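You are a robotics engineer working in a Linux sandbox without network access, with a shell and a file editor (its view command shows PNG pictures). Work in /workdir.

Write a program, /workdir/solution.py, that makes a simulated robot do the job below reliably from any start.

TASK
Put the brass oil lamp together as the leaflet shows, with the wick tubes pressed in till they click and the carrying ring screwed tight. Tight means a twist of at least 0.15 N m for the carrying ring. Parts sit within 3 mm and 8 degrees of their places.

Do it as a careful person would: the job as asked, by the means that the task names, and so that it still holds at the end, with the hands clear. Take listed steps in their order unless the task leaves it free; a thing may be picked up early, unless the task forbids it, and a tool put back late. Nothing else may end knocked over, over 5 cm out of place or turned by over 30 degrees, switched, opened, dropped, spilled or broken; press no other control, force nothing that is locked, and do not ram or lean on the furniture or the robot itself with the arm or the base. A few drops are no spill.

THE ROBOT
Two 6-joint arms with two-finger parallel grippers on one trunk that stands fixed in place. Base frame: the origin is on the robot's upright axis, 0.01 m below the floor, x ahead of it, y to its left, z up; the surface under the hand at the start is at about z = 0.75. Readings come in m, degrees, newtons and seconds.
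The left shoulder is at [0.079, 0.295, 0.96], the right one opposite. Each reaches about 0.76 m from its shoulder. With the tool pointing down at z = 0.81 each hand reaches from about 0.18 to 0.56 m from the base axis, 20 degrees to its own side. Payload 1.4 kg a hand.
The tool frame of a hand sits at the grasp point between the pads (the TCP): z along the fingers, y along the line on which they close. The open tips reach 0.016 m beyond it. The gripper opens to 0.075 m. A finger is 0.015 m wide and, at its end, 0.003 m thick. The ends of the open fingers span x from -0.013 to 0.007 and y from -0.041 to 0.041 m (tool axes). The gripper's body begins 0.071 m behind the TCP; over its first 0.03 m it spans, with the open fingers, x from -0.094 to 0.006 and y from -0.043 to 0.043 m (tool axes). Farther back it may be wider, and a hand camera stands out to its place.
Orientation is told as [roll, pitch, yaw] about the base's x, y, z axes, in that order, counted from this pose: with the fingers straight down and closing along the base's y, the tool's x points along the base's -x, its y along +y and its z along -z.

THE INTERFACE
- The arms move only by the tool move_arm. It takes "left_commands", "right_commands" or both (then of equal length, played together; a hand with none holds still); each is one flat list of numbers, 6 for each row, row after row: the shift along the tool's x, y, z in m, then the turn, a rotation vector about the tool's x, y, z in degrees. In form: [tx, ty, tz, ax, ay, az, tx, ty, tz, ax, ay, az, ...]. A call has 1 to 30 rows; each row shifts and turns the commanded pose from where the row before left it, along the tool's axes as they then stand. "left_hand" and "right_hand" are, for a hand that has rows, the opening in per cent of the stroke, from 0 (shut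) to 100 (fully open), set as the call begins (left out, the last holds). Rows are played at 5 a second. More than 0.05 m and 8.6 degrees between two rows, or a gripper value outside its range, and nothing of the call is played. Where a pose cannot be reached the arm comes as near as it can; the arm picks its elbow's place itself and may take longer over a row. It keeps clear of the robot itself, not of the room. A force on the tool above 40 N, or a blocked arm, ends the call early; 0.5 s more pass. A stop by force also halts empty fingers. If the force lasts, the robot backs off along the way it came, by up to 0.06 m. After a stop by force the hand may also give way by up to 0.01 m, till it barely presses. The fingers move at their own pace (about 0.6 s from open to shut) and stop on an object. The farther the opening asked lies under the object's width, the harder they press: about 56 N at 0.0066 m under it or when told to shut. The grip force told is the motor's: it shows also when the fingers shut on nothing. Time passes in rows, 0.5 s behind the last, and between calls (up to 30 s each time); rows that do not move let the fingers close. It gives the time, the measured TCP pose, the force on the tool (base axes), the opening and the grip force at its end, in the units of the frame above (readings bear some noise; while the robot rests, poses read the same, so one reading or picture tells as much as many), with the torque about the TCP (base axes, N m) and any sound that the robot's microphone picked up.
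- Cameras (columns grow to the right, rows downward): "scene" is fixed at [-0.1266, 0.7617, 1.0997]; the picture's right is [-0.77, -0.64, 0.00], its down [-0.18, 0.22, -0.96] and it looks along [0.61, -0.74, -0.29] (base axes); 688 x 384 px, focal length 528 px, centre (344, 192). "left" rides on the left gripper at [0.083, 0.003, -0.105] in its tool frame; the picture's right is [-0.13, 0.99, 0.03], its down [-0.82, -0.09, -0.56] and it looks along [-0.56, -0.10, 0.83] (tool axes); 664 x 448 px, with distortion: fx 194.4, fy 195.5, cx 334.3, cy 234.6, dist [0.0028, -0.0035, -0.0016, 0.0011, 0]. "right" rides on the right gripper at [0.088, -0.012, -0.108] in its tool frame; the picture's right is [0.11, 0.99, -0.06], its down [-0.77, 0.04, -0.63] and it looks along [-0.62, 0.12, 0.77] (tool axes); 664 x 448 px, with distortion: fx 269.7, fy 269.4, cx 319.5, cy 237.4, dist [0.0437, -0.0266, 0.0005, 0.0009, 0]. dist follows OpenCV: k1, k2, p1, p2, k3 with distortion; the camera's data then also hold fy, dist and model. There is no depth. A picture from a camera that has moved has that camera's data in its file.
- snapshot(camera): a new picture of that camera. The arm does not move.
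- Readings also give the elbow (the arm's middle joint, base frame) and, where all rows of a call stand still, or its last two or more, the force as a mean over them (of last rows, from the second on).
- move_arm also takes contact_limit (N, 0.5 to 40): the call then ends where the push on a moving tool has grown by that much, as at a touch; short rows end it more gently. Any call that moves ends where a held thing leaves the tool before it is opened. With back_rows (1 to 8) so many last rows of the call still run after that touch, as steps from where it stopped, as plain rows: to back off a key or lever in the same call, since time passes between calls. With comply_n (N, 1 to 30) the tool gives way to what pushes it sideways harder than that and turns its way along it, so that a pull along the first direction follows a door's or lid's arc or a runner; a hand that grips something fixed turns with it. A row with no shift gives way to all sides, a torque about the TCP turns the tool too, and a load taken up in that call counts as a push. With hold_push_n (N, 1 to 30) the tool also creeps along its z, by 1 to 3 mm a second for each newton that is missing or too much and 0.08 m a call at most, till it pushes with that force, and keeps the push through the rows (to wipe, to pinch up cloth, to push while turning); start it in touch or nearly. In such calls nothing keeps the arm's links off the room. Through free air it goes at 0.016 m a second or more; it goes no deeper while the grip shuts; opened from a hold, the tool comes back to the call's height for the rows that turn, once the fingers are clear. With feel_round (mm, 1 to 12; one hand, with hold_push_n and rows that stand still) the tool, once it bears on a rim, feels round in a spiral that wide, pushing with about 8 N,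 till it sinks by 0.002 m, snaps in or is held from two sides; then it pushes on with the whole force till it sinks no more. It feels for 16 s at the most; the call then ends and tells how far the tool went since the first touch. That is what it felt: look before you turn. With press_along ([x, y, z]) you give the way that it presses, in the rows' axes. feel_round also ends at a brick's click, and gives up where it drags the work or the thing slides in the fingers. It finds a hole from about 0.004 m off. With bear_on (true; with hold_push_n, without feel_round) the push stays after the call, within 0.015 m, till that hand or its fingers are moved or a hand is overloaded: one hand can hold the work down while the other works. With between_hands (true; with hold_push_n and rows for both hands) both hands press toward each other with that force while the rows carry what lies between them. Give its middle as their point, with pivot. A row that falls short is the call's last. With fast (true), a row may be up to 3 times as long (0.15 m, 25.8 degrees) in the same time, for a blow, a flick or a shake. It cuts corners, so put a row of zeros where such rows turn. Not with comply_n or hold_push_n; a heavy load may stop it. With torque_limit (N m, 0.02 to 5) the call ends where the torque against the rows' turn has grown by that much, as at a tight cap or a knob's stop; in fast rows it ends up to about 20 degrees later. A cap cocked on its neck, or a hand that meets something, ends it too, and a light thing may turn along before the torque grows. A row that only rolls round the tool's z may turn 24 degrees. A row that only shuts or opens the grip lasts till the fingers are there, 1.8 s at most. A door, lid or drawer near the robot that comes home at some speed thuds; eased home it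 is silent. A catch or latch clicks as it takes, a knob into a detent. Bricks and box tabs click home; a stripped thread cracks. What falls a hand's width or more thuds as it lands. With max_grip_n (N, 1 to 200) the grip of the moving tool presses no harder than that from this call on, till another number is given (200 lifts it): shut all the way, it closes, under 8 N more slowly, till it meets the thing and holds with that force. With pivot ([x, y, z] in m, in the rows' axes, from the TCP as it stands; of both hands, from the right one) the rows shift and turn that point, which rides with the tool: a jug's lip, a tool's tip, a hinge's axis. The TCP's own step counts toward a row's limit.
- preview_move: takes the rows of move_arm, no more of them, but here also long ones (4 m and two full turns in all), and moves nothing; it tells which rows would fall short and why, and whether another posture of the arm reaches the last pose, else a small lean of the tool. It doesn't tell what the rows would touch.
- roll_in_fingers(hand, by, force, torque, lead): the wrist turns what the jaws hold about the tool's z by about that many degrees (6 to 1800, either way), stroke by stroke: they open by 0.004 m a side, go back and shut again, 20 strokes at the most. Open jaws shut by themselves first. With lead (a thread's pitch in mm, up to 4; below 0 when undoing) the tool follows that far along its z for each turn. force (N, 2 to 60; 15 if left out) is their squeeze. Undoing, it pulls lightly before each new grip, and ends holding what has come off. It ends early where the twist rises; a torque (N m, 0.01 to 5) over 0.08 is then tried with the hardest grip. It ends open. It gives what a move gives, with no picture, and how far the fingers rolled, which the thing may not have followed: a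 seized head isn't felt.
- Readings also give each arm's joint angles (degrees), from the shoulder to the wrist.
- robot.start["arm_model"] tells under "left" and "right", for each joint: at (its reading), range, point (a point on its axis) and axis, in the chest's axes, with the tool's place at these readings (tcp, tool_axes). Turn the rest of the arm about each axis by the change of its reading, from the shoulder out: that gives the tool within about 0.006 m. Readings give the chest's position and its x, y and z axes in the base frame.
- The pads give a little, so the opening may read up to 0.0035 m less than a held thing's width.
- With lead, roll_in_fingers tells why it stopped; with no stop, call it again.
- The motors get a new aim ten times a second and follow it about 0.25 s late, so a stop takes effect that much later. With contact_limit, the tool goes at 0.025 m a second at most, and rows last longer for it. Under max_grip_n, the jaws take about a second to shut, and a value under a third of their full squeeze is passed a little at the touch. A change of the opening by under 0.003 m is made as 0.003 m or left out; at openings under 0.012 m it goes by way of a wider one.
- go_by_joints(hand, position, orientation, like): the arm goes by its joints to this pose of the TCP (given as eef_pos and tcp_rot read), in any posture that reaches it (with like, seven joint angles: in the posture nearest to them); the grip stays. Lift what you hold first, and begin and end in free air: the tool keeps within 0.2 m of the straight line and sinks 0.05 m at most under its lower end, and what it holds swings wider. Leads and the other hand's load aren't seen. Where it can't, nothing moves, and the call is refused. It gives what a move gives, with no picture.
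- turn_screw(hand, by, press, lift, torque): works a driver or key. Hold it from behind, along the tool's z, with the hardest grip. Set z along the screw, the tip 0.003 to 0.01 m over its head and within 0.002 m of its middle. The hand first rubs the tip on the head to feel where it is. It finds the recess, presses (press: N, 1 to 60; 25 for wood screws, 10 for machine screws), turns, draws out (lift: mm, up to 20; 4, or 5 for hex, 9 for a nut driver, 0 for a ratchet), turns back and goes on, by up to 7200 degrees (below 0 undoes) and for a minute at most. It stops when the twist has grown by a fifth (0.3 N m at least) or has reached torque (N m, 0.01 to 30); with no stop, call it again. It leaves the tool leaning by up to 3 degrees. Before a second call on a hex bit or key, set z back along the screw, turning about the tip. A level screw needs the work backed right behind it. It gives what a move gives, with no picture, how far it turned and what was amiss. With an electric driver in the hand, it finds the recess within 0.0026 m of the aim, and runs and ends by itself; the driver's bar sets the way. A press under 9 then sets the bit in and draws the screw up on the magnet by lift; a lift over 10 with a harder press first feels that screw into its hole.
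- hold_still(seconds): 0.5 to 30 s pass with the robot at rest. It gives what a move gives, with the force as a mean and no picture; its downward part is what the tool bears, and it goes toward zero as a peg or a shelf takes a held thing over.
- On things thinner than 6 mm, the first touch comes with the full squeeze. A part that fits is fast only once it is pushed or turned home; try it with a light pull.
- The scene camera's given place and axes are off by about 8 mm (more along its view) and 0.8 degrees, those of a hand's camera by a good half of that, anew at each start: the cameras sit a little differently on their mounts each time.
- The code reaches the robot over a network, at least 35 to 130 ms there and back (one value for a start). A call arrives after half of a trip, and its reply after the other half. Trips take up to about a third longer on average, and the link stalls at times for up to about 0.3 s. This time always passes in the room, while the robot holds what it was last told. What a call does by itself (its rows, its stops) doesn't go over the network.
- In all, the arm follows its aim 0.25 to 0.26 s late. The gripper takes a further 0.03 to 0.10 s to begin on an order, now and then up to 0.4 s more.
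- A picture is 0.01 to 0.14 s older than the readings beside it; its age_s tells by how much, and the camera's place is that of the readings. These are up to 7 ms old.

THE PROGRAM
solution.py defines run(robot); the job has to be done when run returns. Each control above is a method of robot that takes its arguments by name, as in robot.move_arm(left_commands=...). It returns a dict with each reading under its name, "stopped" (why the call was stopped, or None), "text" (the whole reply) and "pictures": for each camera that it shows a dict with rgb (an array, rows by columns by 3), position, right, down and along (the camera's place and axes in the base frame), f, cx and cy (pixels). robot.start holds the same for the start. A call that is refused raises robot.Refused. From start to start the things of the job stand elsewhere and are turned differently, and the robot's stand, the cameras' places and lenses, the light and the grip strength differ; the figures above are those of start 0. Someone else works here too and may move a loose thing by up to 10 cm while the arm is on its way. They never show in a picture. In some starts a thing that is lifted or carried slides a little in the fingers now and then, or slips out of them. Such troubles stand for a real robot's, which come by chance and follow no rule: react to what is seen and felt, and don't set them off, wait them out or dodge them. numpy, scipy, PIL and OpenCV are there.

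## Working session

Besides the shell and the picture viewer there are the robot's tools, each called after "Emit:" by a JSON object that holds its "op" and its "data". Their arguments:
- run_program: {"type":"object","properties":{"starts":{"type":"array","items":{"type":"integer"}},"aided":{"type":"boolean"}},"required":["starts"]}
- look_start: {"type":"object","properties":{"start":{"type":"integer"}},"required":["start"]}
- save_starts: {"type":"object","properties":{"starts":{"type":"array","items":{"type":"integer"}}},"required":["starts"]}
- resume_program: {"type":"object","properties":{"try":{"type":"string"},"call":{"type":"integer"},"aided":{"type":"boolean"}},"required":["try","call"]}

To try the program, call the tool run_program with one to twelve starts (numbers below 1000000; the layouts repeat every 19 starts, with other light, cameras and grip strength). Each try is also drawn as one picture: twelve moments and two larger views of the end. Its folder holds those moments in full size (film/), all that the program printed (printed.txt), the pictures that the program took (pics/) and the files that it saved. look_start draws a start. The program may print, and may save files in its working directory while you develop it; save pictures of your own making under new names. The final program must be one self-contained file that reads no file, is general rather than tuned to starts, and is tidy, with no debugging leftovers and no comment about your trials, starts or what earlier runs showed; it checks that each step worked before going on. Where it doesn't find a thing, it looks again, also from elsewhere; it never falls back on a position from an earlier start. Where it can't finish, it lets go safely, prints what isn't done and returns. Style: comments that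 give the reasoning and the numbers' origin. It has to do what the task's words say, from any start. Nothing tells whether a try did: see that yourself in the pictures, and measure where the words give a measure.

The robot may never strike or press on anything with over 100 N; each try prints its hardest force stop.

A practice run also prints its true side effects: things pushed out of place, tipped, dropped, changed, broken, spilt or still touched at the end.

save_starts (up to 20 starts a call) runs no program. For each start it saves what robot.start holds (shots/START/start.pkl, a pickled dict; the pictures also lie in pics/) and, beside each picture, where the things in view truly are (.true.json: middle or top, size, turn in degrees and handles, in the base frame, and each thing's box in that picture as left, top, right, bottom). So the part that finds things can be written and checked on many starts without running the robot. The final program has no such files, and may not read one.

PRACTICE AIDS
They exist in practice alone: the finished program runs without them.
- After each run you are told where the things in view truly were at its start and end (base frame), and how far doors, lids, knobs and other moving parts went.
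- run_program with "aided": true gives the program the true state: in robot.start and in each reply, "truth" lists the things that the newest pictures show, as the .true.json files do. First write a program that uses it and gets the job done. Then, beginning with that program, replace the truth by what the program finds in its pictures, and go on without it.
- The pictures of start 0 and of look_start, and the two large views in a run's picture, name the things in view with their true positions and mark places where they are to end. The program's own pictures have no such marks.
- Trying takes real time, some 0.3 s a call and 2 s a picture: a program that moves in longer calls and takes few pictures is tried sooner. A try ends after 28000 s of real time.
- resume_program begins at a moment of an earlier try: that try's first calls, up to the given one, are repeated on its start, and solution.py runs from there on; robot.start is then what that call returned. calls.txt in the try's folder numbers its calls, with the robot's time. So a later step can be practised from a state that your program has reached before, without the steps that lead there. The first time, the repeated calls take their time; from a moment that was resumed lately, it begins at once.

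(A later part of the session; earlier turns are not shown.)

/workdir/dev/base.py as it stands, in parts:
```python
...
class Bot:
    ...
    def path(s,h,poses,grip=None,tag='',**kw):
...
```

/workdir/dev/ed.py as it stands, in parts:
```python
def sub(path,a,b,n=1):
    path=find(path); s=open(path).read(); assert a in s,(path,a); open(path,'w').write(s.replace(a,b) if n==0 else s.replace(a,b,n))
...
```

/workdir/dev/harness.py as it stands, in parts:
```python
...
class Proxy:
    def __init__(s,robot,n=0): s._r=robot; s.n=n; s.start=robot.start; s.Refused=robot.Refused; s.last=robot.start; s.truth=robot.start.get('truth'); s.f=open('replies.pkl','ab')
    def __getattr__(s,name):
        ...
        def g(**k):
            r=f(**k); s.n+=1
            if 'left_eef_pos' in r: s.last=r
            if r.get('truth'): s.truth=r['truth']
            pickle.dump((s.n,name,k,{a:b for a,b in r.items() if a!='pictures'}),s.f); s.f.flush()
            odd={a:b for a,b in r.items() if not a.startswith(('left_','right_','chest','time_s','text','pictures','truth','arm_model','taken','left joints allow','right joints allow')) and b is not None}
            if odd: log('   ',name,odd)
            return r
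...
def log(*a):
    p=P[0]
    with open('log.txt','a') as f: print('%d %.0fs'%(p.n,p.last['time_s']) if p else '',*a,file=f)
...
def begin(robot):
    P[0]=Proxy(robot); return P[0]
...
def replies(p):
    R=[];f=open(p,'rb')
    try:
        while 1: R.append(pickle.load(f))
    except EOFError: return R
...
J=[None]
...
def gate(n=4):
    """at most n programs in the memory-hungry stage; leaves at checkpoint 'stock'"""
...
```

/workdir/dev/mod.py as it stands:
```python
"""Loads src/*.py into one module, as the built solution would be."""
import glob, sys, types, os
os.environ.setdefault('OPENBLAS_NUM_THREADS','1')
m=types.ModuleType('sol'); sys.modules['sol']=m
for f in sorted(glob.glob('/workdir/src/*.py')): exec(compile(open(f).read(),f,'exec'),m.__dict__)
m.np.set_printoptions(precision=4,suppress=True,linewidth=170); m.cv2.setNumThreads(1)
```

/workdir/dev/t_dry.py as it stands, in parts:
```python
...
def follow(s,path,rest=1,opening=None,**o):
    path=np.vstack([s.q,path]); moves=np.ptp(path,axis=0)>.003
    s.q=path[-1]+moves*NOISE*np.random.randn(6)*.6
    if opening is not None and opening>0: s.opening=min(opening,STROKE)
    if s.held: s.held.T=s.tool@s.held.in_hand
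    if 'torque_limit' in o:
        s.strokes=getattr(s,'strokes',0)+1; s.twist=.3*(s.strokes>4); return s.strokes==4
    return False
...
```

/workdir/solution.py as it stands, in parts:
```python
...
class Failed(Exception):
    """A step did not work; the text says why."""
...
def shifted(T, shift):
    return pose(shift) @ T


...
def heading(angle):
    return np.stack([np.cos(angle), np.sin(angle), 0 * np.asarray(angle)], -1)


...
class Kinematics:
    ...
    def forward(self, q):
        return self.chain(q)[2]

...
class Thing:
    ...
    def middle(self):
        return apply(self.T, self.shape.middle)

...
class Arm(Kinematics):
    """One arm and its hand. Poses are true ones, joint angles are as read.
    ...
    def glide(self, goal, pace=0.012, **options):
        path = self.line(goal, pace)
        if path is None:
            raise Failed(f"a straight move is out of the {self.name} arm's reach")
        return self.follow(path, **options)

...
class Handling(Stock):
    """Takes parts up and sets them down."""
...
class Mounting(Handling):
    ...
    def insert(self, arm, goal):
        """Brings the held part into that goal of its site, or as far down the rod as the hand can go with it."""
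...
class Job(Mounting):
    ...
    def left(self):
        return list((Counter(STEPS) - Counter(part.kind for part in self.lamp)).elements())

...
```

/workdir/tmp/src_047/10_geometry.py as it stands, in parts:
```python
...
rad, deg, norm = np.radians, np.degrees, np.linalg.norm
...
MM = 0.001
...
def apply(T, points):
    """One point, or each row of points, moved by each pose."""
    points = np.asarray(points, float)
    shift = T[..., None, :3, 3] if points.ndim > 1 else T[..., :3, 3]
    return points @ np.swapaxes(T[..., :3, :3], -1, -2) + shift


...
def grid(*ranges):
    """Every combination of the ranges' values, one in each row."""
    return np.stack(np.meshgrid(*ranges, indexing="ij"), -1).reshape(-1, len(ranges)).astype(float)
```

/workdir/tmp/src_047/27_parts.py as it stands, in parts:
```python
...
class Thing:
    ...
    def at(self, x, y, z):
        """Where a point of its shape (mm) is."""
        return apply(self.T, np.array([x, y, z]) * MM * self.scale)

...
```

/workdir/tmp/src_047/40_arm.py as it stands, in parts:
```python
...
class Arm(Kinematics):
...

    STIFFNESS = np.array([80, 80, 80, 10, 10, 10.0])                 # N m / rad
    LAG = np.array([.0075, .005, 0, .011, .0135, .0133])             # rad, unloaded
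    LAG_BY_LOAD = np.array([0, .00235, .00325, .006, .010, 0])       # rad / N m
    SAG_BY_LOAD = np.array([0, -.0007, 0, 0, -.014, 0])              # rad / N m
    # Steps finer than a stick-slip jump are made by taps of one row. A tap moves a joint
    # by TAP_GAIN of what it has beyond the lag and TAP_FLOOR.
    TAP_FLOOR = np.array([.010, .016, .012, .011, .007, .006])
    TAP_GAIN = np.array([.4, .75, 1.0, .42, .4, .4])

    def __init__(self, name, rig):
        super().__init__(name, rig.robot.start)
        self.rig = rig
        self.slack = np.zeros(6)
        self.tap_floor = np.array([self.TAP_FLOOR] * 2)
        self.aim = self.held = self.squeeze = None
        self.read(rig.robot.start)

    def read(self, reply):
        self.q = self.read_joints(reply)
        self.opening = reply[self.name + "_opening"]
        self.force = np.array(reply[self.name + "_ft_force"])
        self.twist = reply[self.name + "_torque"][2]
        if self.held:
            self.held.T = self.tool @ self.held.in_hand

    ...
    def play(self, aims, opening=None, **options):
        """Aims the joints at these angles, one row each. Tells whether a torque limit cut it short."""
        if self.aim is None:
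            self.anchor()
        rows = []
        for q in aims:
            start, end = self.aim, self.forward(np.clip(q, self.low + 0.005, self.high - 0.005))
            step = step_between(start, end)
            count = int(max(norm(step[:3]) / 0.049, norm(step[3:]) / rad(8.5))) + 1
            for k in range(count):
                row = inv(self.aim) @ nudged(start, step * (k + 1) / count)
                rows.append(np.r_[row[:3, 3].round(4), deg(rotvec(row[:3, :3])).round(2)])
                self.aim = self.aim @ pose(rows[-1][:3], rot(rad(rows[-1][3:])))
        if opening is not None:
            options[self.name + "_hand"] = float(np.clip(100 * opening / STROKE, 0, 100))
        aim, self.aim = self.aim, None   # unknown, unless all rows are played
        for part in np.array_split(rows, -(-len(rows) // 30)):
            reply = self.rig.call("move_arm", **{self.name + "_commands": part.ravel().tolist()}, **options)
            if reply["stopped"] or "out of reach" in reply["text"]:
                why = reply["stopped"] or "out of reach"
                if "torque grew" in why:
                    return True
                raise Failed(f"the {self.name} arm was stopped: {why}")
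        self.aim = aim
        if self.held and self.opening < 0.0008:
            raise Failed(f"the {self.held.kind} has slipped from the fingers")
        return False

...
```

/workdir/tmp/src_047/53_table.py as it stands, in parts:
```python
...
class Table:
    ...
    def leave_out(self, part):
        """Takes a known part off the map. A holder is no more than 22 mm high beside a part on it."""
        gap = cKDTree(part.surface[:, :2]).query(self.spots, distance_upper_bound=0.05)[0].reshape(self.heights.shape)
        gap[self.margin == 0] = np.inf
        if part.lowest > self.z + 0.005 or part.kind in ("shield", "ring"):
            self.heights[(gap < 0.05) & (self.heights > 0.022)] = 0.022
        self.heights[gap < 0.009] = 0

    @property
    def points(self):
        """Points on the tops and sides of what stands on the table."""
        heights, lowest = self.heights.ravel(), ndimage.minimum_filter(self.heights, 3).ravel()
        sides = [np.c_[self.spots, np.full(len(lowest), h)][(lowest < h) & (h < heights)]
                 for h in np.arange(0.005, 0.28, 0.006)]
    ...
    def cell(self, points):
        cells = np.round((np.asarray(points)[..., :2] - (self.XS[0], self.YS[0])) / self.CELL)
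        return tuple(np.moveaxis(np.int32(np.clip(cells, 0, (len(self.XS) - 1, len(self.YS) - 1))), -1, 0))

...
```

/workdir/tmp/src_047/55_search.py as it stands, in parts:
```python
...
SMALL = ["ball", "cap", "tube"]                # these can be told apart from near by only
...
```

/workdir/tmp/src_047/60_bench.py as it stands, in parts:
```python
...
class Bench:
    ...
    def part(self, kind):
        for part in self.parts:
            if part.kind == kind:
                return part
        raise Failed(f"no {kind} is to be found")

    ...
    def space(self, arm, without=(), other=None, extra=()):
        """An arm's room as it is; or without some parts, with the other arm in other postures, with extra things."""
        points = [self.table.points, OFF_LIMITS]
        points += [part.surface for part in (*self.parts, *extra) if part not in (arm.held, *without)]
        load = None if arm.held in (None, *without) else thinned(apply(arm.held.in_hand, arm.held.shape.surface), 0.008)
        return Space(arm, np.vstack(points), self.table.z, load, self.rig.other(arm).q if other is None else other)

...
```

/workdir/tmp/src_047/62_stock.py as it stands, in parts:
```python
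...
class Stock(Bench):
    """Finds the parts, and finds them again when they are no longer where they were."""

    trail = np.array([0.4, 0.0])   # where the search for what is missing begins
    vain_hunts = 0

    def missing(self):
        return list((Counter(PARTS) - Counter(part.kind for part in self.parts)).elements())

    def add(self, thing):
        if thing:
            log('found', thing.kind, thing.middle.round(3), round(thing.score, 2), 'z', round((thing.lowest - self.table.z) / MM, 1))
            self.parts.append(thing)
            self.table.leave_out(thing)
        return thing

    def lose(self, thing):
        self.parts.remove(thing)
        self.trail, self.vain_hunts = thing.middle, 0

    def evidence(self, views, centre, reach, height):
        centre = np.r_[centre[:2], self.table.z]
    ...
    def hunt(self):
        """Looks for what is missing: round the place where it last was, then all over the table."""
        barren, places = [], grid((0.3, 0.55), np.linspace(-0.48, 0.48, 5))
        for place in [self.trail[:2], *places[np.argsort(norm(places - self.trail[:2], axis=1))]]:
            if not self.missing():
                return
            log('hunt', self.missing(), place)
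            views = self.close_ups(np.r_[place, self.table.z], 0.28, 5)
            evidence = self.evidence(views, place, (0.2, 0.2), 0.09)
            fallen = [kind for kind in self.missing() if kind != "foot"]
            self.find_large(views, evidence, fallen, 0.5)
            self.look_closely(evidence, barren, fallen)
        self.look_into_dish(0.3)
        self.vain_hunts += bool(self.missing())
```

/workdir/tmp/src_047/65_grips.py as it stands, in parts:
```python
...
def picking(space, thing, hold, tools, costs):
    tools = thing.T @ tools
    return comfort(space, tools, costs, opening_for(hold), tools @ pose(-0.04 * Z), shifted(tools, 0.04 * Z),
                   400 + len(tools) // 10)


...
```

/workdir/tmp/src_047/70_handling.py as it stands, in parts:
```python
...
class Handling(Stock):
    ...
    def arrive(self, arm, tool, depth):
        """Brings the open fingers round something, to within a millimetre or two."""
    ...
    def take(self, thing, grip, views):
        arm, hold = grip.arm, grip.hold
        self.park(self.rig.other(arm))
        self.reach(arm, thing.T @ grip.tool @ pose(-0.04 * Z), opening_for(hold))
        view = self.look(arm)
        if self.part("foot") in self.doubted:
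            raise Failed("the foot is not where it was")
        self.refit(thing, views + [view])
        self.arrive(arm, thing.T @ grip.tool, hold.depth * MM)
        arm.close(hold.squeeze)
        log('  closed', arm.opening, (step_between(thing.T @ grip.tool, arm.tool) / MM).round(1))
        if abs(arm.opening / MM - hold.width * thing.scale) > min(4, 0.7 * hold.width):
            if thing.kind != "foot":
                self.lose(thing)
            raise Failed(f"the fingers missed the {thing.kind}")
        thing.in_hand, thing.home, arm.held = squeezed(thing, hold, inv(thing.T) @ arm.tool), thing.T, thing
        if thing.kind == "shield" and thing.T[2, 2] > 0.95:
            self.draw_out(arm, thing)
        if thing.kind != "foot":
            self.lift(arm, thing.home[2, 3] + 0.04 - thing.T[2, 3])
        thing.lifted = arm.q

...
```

View /workdir/tmp/crop.png

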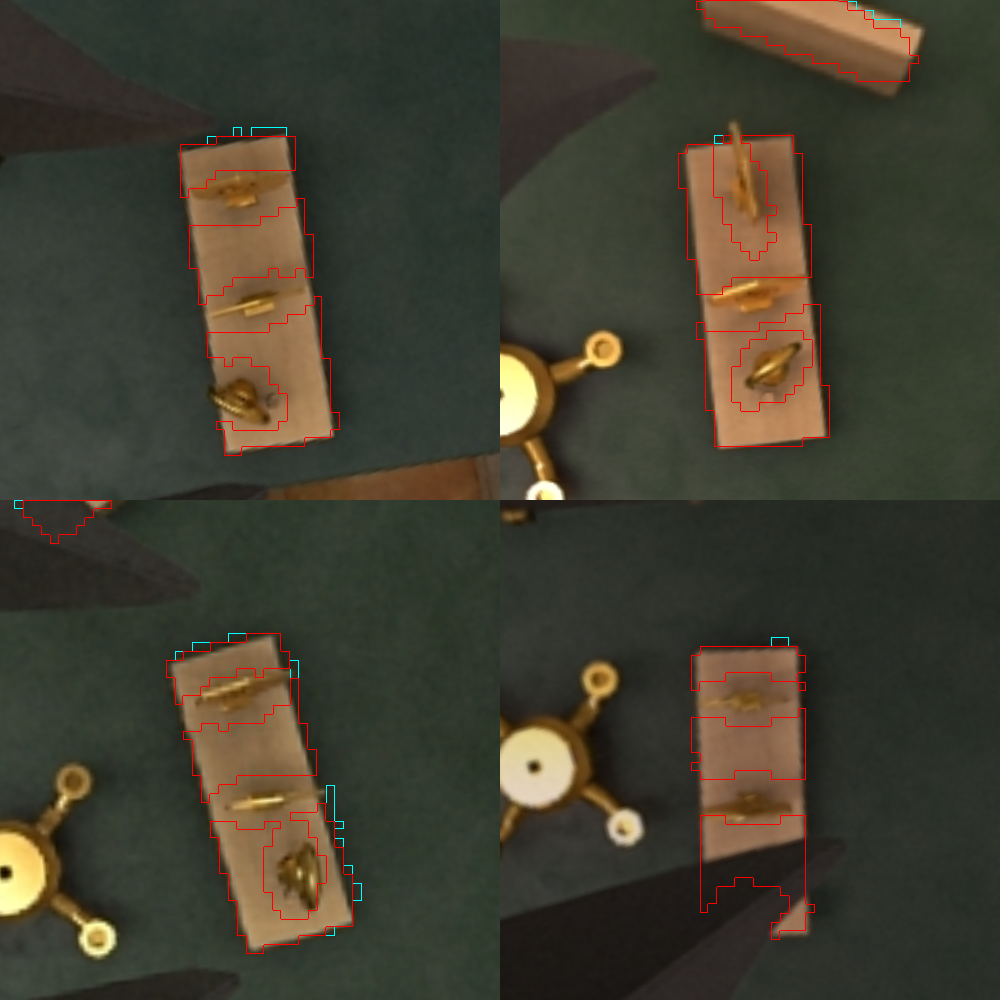

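```bash
cd /workdir/dev && cat ed.py && PYTHONPATH=. python - <<'E'
from ed import *
sub(53,'''        """Takes a known part off the map. A holder is no more than 22 mm high beside a part on it."""''',
'''        """Takes a known part off the map. A holder that it stands on is 12 to 22 mm high."""''')
sub(53,'''        if part.lowest > self.z + 0.005 or part.kind in ("shield", "ring"):
            self.heights[(gap < 0.05) & (self.heights > 0.022)] = 0.022
        self.heights[gap < 0.009] = 0
''','''        if part.lowest > self.z + 0.005 or part.kind in ("shield", "ring"):
            self.heights = np.minimum(self.heights, np.select([gap < 0.009, gap < 0.05], [0.012, 0.022], np.inf))
        else:
            self.heights[gap < 0.009] = 0

    def bar(self, places):
        """Notes that something as high as a holder may stand at these places."""
        np.maximum.at(self.heights, self.cell(places), 0.022)
''')
sub(62,'''    trail = np.array([0.4, 0.0])   # where the search for what is missing begins
    vain_hunts = 0
''','''    trail = np.array([0.4, 0.0])   # where the search for what is missing begins
    vain_hunts = 0
    strays = ()                    # the kinds that have left the places where the table's map shows them
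''')
sub(62,'''            self.table.leave_out(thing)
''','''            if thing.kind not in self.strays or thing.lowest > self.table.z + 0.005:
                self.table.leave_out(thing)
''')
sub(62,'''        self.trail, self.vain_hunts = thing.middle, 0
''','''        self.trail, self.vain_hunts = thing.middle, 0
        self.strays += (thing.kind,)
''')
sub(62,'''        barren, places = [], grid((0.3, 0.55), np.linspace(-0.48, 0.48, 5))
''','''        if self.missing() and self.vain_hunts == 1:   # it may have knocked a small part away, and be taken for that
            self.parts = [part for part in self.parts if part.kind not in SMALL or part in self.lamp]
        barren, places = [], grid((0.3, 0.55), np.linspace(-0.48, 0.48, 5))
''')
sub(70,'''        self.arrive(arm, thing.T @ grip.tool, hold.depth * MM)
''','''        try:
            self.arrive(arm, thing.T @ grip.tool, hold.depth * MM)
        except Failed:   # a fingertip has met something that is not on the map
            self.table.bar(apply(thing.T @ grip.tool, 0.016 * Z + np.outer((-1, 1), (arm.opening / 2 + 0.002) * Y)))
            raise
''')
sub(70,'''        arm, hold = grip.arm, grip.hold
        self.park''','''        arm, hold = grip.arm, grip.hold
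        arm.tried += (thing.T @ grip.tool,)
        self.park''')
sub(65,'''    tools = thing.T @ tools
    return comfort''','''    tools = thing.T @ tools
    for tool in space.arm.tried:   # if a part is still where a grip was tried, another may do better
        costs = costs + 1.5 * (norm(tools - tool, axis=(1, 2)) < 0.5) * (norm((tools - tool)[:, :3, 3], axis=1) < 0.012)
    return comfort''')
sub(40,'''    TAP_GAIN = np.array([.4, .75, 1.0, .42, .4, .4])
''','''    TAP_GAIN = np.array([.4, .75, 1.0, .42, .4, .4])

    tried = ()   # the poses at which the hand has been sent to take a part
''')
E
grep -n "self.parts" ../src/*.py | grep -v "in self.parts\|, self.parts" | head -20; sed -n 1,104p ../src/27_parts.py
```

```text
def sub(path,a,b,n=1):
    path=find(path); s=open(path).read(); assert a in s,(path,a); open(path,'w').write(s.replace(a,b) if n==0 else s.replace(a,b,n))
def find(p):
    import glob
    return glob.glob(f'/workdir/src/{p}_*.py')[0] if isinstance(p,int) else p
def between(path,a,b,new):
    path=find(path); s=open(path).read(); i=s.index(a); j=s.index(b,i+1) if b else len(s); open(path,'w').write(s[:i]+new+s[j:])
../src/60_bench.py:31:        self.parts, self.lamp, self.doubted = [], [], []
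../src/60_bench.py:79:        points += [part.surface for part in (*self.parts, *extra) if part not in (arm.held, *without)]
../src/62_stock.py:16:            self.parts.append(thing)
../src/62_stock.py:22:        self.parts.remove(thing)
../src/62_stock.py:59:            evidence.explain(self.parts + barren)
../src/62_stock.py:64:            count, size = len(self.parts), max(shape_of(kind, self.scale).radius for kind in self.missing())
../src/62_stock.py:71:            if len(self.parts) == count:
../src/75_job.py:22:        room = self.room(self.parts)[self.table.cell(lanes)]
../src/75_job.py:144:                self.parts.append(guess)
# ------------------------------------------------------------------- parts
# Shapes in mm, measured in close-up pictures. Each stands on z = 0 as it does in the lamp.

def bore(radius, top):
    """A hole's mouth, as a plug that stands just proud so that its rim counts as an edge."""
    return lathed(radius, top - 2, radius, top + 0.03)


def piped(*stations):
    """Lumps of a bent bar in the x-z plane, from triples of x, z and radius."""
    ball = unit(np.delete(grid(*[(-1, 0, 1)] * 3), 13, 0)) * 1.04
    ends = [MM * (r * ball + (x, 0, z)) for x, z, r in np.reshape(stations, (-1, 3))]
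    return [np.vstack(pair) for pair in zip(ends, ends[1:])]


def sector(*profile):
    """A sixteenth of a ring whose section is given by pairs of radius and height."""
    return MM * np.array([r * heading(side * np.pi / 16) + z * Z for r, z in np.reshape(profile, (-1, 2)) for side in (-1, 1)])


def repeated(lumps, count):
    return [apply(spin(Z, angle), lump) for angle in compass(count) for lump in lumps]


ROD_TOP, SPOUT, SPOUT_TOP, ARM_END, ARM_END_TOP = 204.8, 61.5, 31.2, 94.2, 17.3
DISH_FLOOR = (10, 10.5, 21, 39, 46, 49, 50), (19.5, 3, 3, 7, 13.7, 13.7, 0)   # radii, and heights there
SHIELD_PLATE = [(x * side, y, z) for x, z in ((9, 17), (22.5, 30), (24.7, 35), (24.7, 55.5), (23, 58), (0.7, 71))
                for side in (-1, 1) for y in (-1.1, 1.1)]
LUMPS = {
    "foot": [lathed(68.5, 0, 69, 4, 60, 7.5), lathed(59.5, 6.6, 57.6, 12.8, 48.6, 15.2, 16.8, 21),
             lathed(16.7, 21, 14.9, 27.2), lathed(3.8, 26, 3.8, 186, 3.5, 202, 2.8, ROD_TOP)],
    "baluster": [lathed(13.8, 0, 13.7, 2.5, 9.2, 5.2), lathed(9, 5.2, 16.2, 12.4, 17.1, 15.7, 16.3, 23.3, 9, 35.3),
                 lathed(8.8, 32, 9.3, 38.6), lathed(9.2, 38.5, 12.8, 41.4, 12.8, 45), bore(4.1, 45)],
    "dish": [lathed(20.8, 0, 37, 4.4, 44.4, 7.7, 49, 13.7), lathed(10.4, 3, 10.4, 19.5), bore(4, 19.5)],
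    "hollow dish": [lathed(20.8, 0, 24, 3), lathed(10.4, 3, 10.4, 19.5)]
    + repeated([sector(20.8, 0, 20.8, 3, 41, 6, 39, 8), sector(41, 6, 39, 8, 46, 13.7, 49, 13.7)], 16),
    "ball": [lathed(9.8, 0, 9.8, 21.5), lathed(9.8, 2, 13.9, 6.3, 13.9, 15.4, 10.5, 19.5), bore(4, 21.5)],
    "font": [lathed(16, 0, 24.9, 7.4, 28.1, 15.2, 28, 26.5, 21.9, 33), lathed(21.7, 31, 21.7, 37.1), bore(4, 37.1)]
    + repeated(piped(26, 12.7, 6.3, 45, 10.2, 5.4, 59, 16.2, 5)
               + [lump + SPOUT * MM * X for lump in (lathed(6, 12.2, 9, 18.2, 9, SPOUT_TOP), bore(4.8, SPOUT_TOP))], 4),
    "lid": [lathed(23.3, 0, 23.5, 2.4, 15.1, 7.6), lathed(16, 7, 14.3, 9.7, 8.8, 11.9),
            lathed(8.8, 10, 8.8, 21.5), bore(4, 21.5)],
    "tube": [lathed(3.7, 0, 4.6, 1.6, 4.6, 11), lathed(8, 9.5, 8, 19.4), lathed(3.5, 18, 3.5, 28.2),
             lathed(2.6, 27, 2.6, 32.2)],
    "cap": [lathed(7.5, 0, 7.5, 13.9, 2.2, 23), lathed(2.2, 22.8, 3.3, 25.2, 2.5, 26.6, 0.7, 27.6)],
    "arm": [lathed(9.8, 24.3, 9.8, 42.1), bore(4, 42.1)]
    + repeated(piped(9, 30.3, 2.7, 37, 31.8, 2.7, 58, 20.8, 2.7, 72, 10.3, 2.7, 78, 8.8, 2.7, 88, 8.8, 2.7)
               + [block((ARM_END - w, ARM_END + w), (-w, w), zs) for w, zs in
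                  ((7, (0, ARM_END_TOP)), (3.8, (15, ARM_END_TOP + 0.03)))], 2),
    "shield": [np.array(SHIELD_PLATE) * MM, block((-9, 9), (-5.4, 5.4), (13, 17)),
               block((-3.4, 3.4), (-3.4, 3.4), (0, 14))],
    "ring": [lathed(9.6, 0, 9.6, 3.8, 7.5, 6.8), lathed(7.5, 6.8, 8.9, 13.6, 4.8, 21.3)]
    + piped([(15.5 * np.sin(a), 34.9 - 15.5 * np.cos(a), 3.2) for a in np.linspace(0, 2 * np.pi, 17)]),
}
BRASS_UP_TO = {"foot": 0.027, "tube": 0.027}   # in m; above are the steel rod and the wick
# In kg, from the shapes' volumes of brass. The foot has 1.8 kg, of which the hand takes up only half.
MASS = {"foot": .9, "baluster": .23, "dish": .22, "ball": .09, "font": .36, "lid": .1, "tube": .025, "cap": .018,
        "arm": .12, "shield": .05, "ring": .06}


@functools.cache
def shape_of(kind, scale):
    return Solid([lump * scale for lump in LUMPS[kind]])


class Thing:
    """One part of the lamp and where it is believed to be."""

    def __init__(self, kind, T, scale):
        self.kind, self.T, self.scale = kind, T, scale
        self.mass = MASS[kind] * scale ** 3
        # Once it is taken: its pose in the tool's frame, where it was, and the arm's posture just above that.
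        self.in_hand = self.home = self.lifted = None

    @property
    def shape(self):
        return shape_of(self.kind, self.scale)

    @property
    def body(self):
        """The shape as it hides and hinders; for its outline the dish counts as filled."""
        return shape_of("hollow dish" if self.kind == "dish" else self.kind, self.scale)

    @property
    def middle(self):
        return apply(self.T, self.shape.middle)

    def at(self, x, y, z):
        """Where a point of its shape (mm) is."""
        return apply(self.T, np.array([x, y, z]) * MM * self.scale)

    @property
    def surface(self):
        return apply(self.T, self.body.surface)

    @property
    def core(self):
        """Some points just inside its brass."""
        points = self.shape.layer(-1.5 * MM)
        return apply(self.T, picked(points[points[:, 2] < BRASS_UP_TO.get(self.kind, 1)], 160))

    @property
    def lowest(self):
        return apply(self.T, self.shape.corners)[:, 2].min()
```

```bash
cd /workdir/dev && cat > t_slips.py <<'E'
from harness import *
for f in sorted(glob.glob('/workdir/runs/0[34]*_start*/replies.pkl')):
    R=replies(f); L=open(f.replace('replies.pkl','log.txt')).read().splitlines()
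    for i,(n,name,k,r) in enumerate(R):
        if r.get('stopped') and 'left the tool' in r['stopped']:
            h='left' if 'left_commands' in k else 'right'
            kind=[l.split()[3] for l in L if ' plan ' in l and l.split()[0].isdigit() and int(l.split()[0])<=n][-1:]
            fo=[l for l in L if ' found ' in l and l.split()[0].isdigit() and int(l.split()[0])>n][:1]
            print(f.split('/')[3],n,kind,len(k[h+'_commands'])//6,'rows; at',r[h+'_eef_pos'],'->',fo[0].split('found')[1][:34] if fo else None)
E
python t_slips.py
```

```text
035_start14 1029 [] 3 rows; at [0.3573, -0.0636, 0.9802] -> None
036_start10 410 ['baluster'] 16 rows; at [0.4967, -0.4009, 0.9253] ->  baluster [ 0.465 -0.341  0.743] 0
036_start10 798 ['baluster'] 6 rows; at [0.458, -0.3247, 0.7957] -> None
036_start5 304 ['baluster'] 5 rows; at [0.2534, 0.448, 1.0535] -> None
037_start2 387 ['ball'] 6 rows; at [0.3919, 0.3496, 0.7898] ->  ball [0.434 0.328 0.742] 0.49 z 2
037_start2 447 ['ball'] 6 rows; at [0.4326, 0.3379, 0.7927] ->  ball [0.436 0.329 0.742] 0.44 z 2
037_start2 543 ['ball'] 18 rows; at [0.3638, -0.2524, 0.9511] ->  ball [0.414 0.355 0.743] 0.42 z 3
037_start5 645 ['tube'] 30 rows; at [0.4074, 0.2851, 0.9195] ->  tube [0.387 0.337 0.752] 0.56 z 0
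038_start12 498 ['font'] 14 rows; at [0.4076, -0.1663, 1.0141] ->  font [ 0.414 -0.252  0.775] 0.32 
038_start9 298 ['dish'] 6 rows; at [0.4797, 0.4189, 0.8292] ->  dish [0.48  0.427 0.767] 0.56 z 8
039_start10 552 ['tube'] 6 rows; at [0.5543, 0.2043, 0.7896] ->  tube [0.566 0.164 0.738] 0.65 z 0
039_start15 381 ['ball'] 18 rows; at [0.5343, -0.2596, 1.0004] ->  ball [ 0.516 -0.329  0.756] 0.58 
039_start7 392 ['font'] 17 rows; at [0.5317, -0.1576, 0.9787] ->  font [ 0.533 -0.238  0.749] 0.59 
039_start9 762 ['cap'] 6 rows; at [0.5652, 0.284, 0.8197] ->  cap [0.569 0.303 0.757] 0.39 z 0.Traceback (most recent call last):
  File "/workdir/dev/t_slips.py", line 9, in <module>
    print(f.split('/')[3],n,kind,len(k[h+'_commands'])//6,'rows; at',r[h+'_eef_pos'],'->',fo[0].split('found')[1][:34] if fo else None)
                                     ~^^^^^^^^^^^^^^^
KeyError: 'right_commands'
```

```bash
cd /workdir/dev && sed -i "s/len(k\[h+'_commands'\])\/\/6/name,len(k.get(h+'_commands',[]))\/\/6/" t_slips.py && python t_slips.py | tail -n +15
```

```text
039_start9 935 ['cap'] go_by_joints 0 rows; at [0.2523, -0.4502, 1.0299] ->  cap [0.594 0.3   0.757] 0.42 z 0.
041_start41 1206 ['lid'] move_arm 16 rows; at [0.3578, 0.1067, 0.9765] ->  lid [0.362 0.151 0.753] 0.87 z 0.
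041_start42 206 ['baluster'] move_arm 6 rows; at [0.4938, -0.2645, 0.8367] ->  baluster [ 0.488 -0.256  0.764] 0
041_start42 339 ['ball'] move_arm 6 rows; at [0.6786, -0.2668, 0.8149] ->  ball [ 0.664 -0.325  0.752] 0.41 
041_start42 1351 ['cap'] move_arm 15 rows; at [0.4369, -0.1021, 0.9504] ->  cap [ 0.461 -0.157  0.749] 0.59 z
044_start58 1169 ['arm'] move_arm 3 rows; at [0.3665, -0.4473, 0.7838] ->  shield [ 0.428 -0.215  0.74 ] 0.7
044_start59 975 ['cap'] move_arm 6 rows; at [0.5385, 0.1948, 0.7972] ->  cap [0.55  0.169 0.738] 0.62 z -0
044_start61 712 ['tube'] move_arm 25 rows; at [0.3604, -0.1487, 1.0148] ->  
044_start63 896 ['lid'] move_arm 6 rows; at [0.6229, 0.005, 0.8403] ->  lid [0.621 0.006 0.756] 0.71 z -0
044_start64 1168 ['ring'] move_arm 6 rows; at [0.2831, -0.3622, 0.8327] ->  Traceback (most recent call last):
  File "/workdir/dev/t_slips.py", line 3, in <module>
    R=replies(f); L=open(f.replace('replies.pkl','log.txt')).read().splitlines()
                    ~~~~^^^^^^^^^^^^^^^^^^^^^^^^^^^^^^^^^^^^
FileNotFoundError: [Errno 2] No such file or directory: '/workdir/runs/046_start64/log.txt'
```

```bash
cd /workdir/dev && cat > tumble.py <<'E'
import sys; sys.path.insert(0,'/workdir/dev')
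from rect import *
P_DROP=dict(ring=1.,shield=.3,tube=.3,cap=.3,lid=.3,arm=.25,ball=.35,baluster=.35,dish=.25,font=.25,foot=0)
@guarded
def run(robot):
    rng=np.random.default_rng(int(os.getcwd().split('start')[-1])); p=dict(P_DROP); todo=[None]
    take,play=Handling.take,Arm.play
    def spill(arm):
        log('STAGED DROP',arm.held.kind,arm.held.middle.round(3)); todo[0]=None
        arm.follow([arm.q],2,opening=min(.075,arm.opening+.02))
        raise Failed('staged drop')
    def taking(s,thing,grip,views):
        todo[0]=None; take(s,thing,grip,views)
        if rng.random()<p[thing.kind]:
            if thing.kind not in('tube','cap'): p[thing.kind]=0
            if rng.random()<.4:
                with contextlib.suppress(Failed): grip.arm.glide(shifted(grip.arm.tool,.02*heading(rng.random()*6.3)+.015*Z))
                spill(grip.arm)
            todo[0]=(s,thing)
    def playing(arm,aims,opening=None,**o):
        if todo[0] and arm.held is todo[0][1] and len(aims)>9:
            s=todo[0][0]; k=rng.integers(3,7)
            if s.table.margin[s.table.cell((arm.forward(aims[k-1])@arm.held.in_hand)[:3,3])]>.08:
                play(arm,aims[:k]); spill(arm)
            todo[0]=None
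        return play(arm,aims,opening,**o)
    Handling.take,Arm.play=taking,playing
    gate(); sol.run(begin(robot)); log('END',J[0].left())
E
(python t_dry.py 0 17 > ../tmp/dry1.txt 2>&1 & python t_dry.py 2 18 > ../tmp/dry2.txt 2>&1; wait); tail -n 30 ../tmp/dry1.txt ../tmp/dry2.txt | cut -c1-260; cp tumble.py ../solution.py
```

```text
==> ../tmp/dry1.txt <==
layout 0 left 0 cpu 113 takes 20 bal:189/72/136 dis:227/81/120 bal:229/72/121 fon:284/74/113 tub:189/58/113 tub:227/74/111 tub:189/72/87 tub:188/72/125 cap:228/81/96 cap:227/89/113 cap:189/96/130 cap:228/88/112 lid:228/88/97 arm:284/58/178 rin:228/72/164 shi:2
layout 17 left 0 cpu 89 takes 20 bal:227/74/110 dis:227/74/110 bal:227/88/100 fon:285/74/100 tub:189/58/112 tub:227/58/102 tub:189/95/121 tub:227/45/147 cap:229/81/96 cap:228/81/107 cap:228/81/101 cap:285/58/117 lid:227/81/116 arm:227/89/100 rin:285/58/147 shi

==> ../tmp/dry2.txt <==
layout 2 left 0 cpu 89 takes 19 bal:227/74/108 dis:227/72/103 bal:228/89/108 fon:283/81/98 tub:228/60/114 tub:227/60/104 tub:227/60/113 tub:189/66/170 cap:228/89/82 cap:228/89/81 cap:228/72/120 cap:227/74/105 lid:228/88/100 arm:227/96/92 rin:189/96/93 shi:285/
layout 18 left 0 cpu 112 takes 21 bal:228/72/99 dis:227/72/100 bal:229/58/135 fon:228/88/94 tub:189/58/117 tub:227/58/103 tub:227/45/135 tub:190/72/90 cap:228/81/111 cap:228/88/116 cap:228/72/105 cap:284/58/103 lid:227/81/121 arm:229/81/111 rin:190/95/107 shi:
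```

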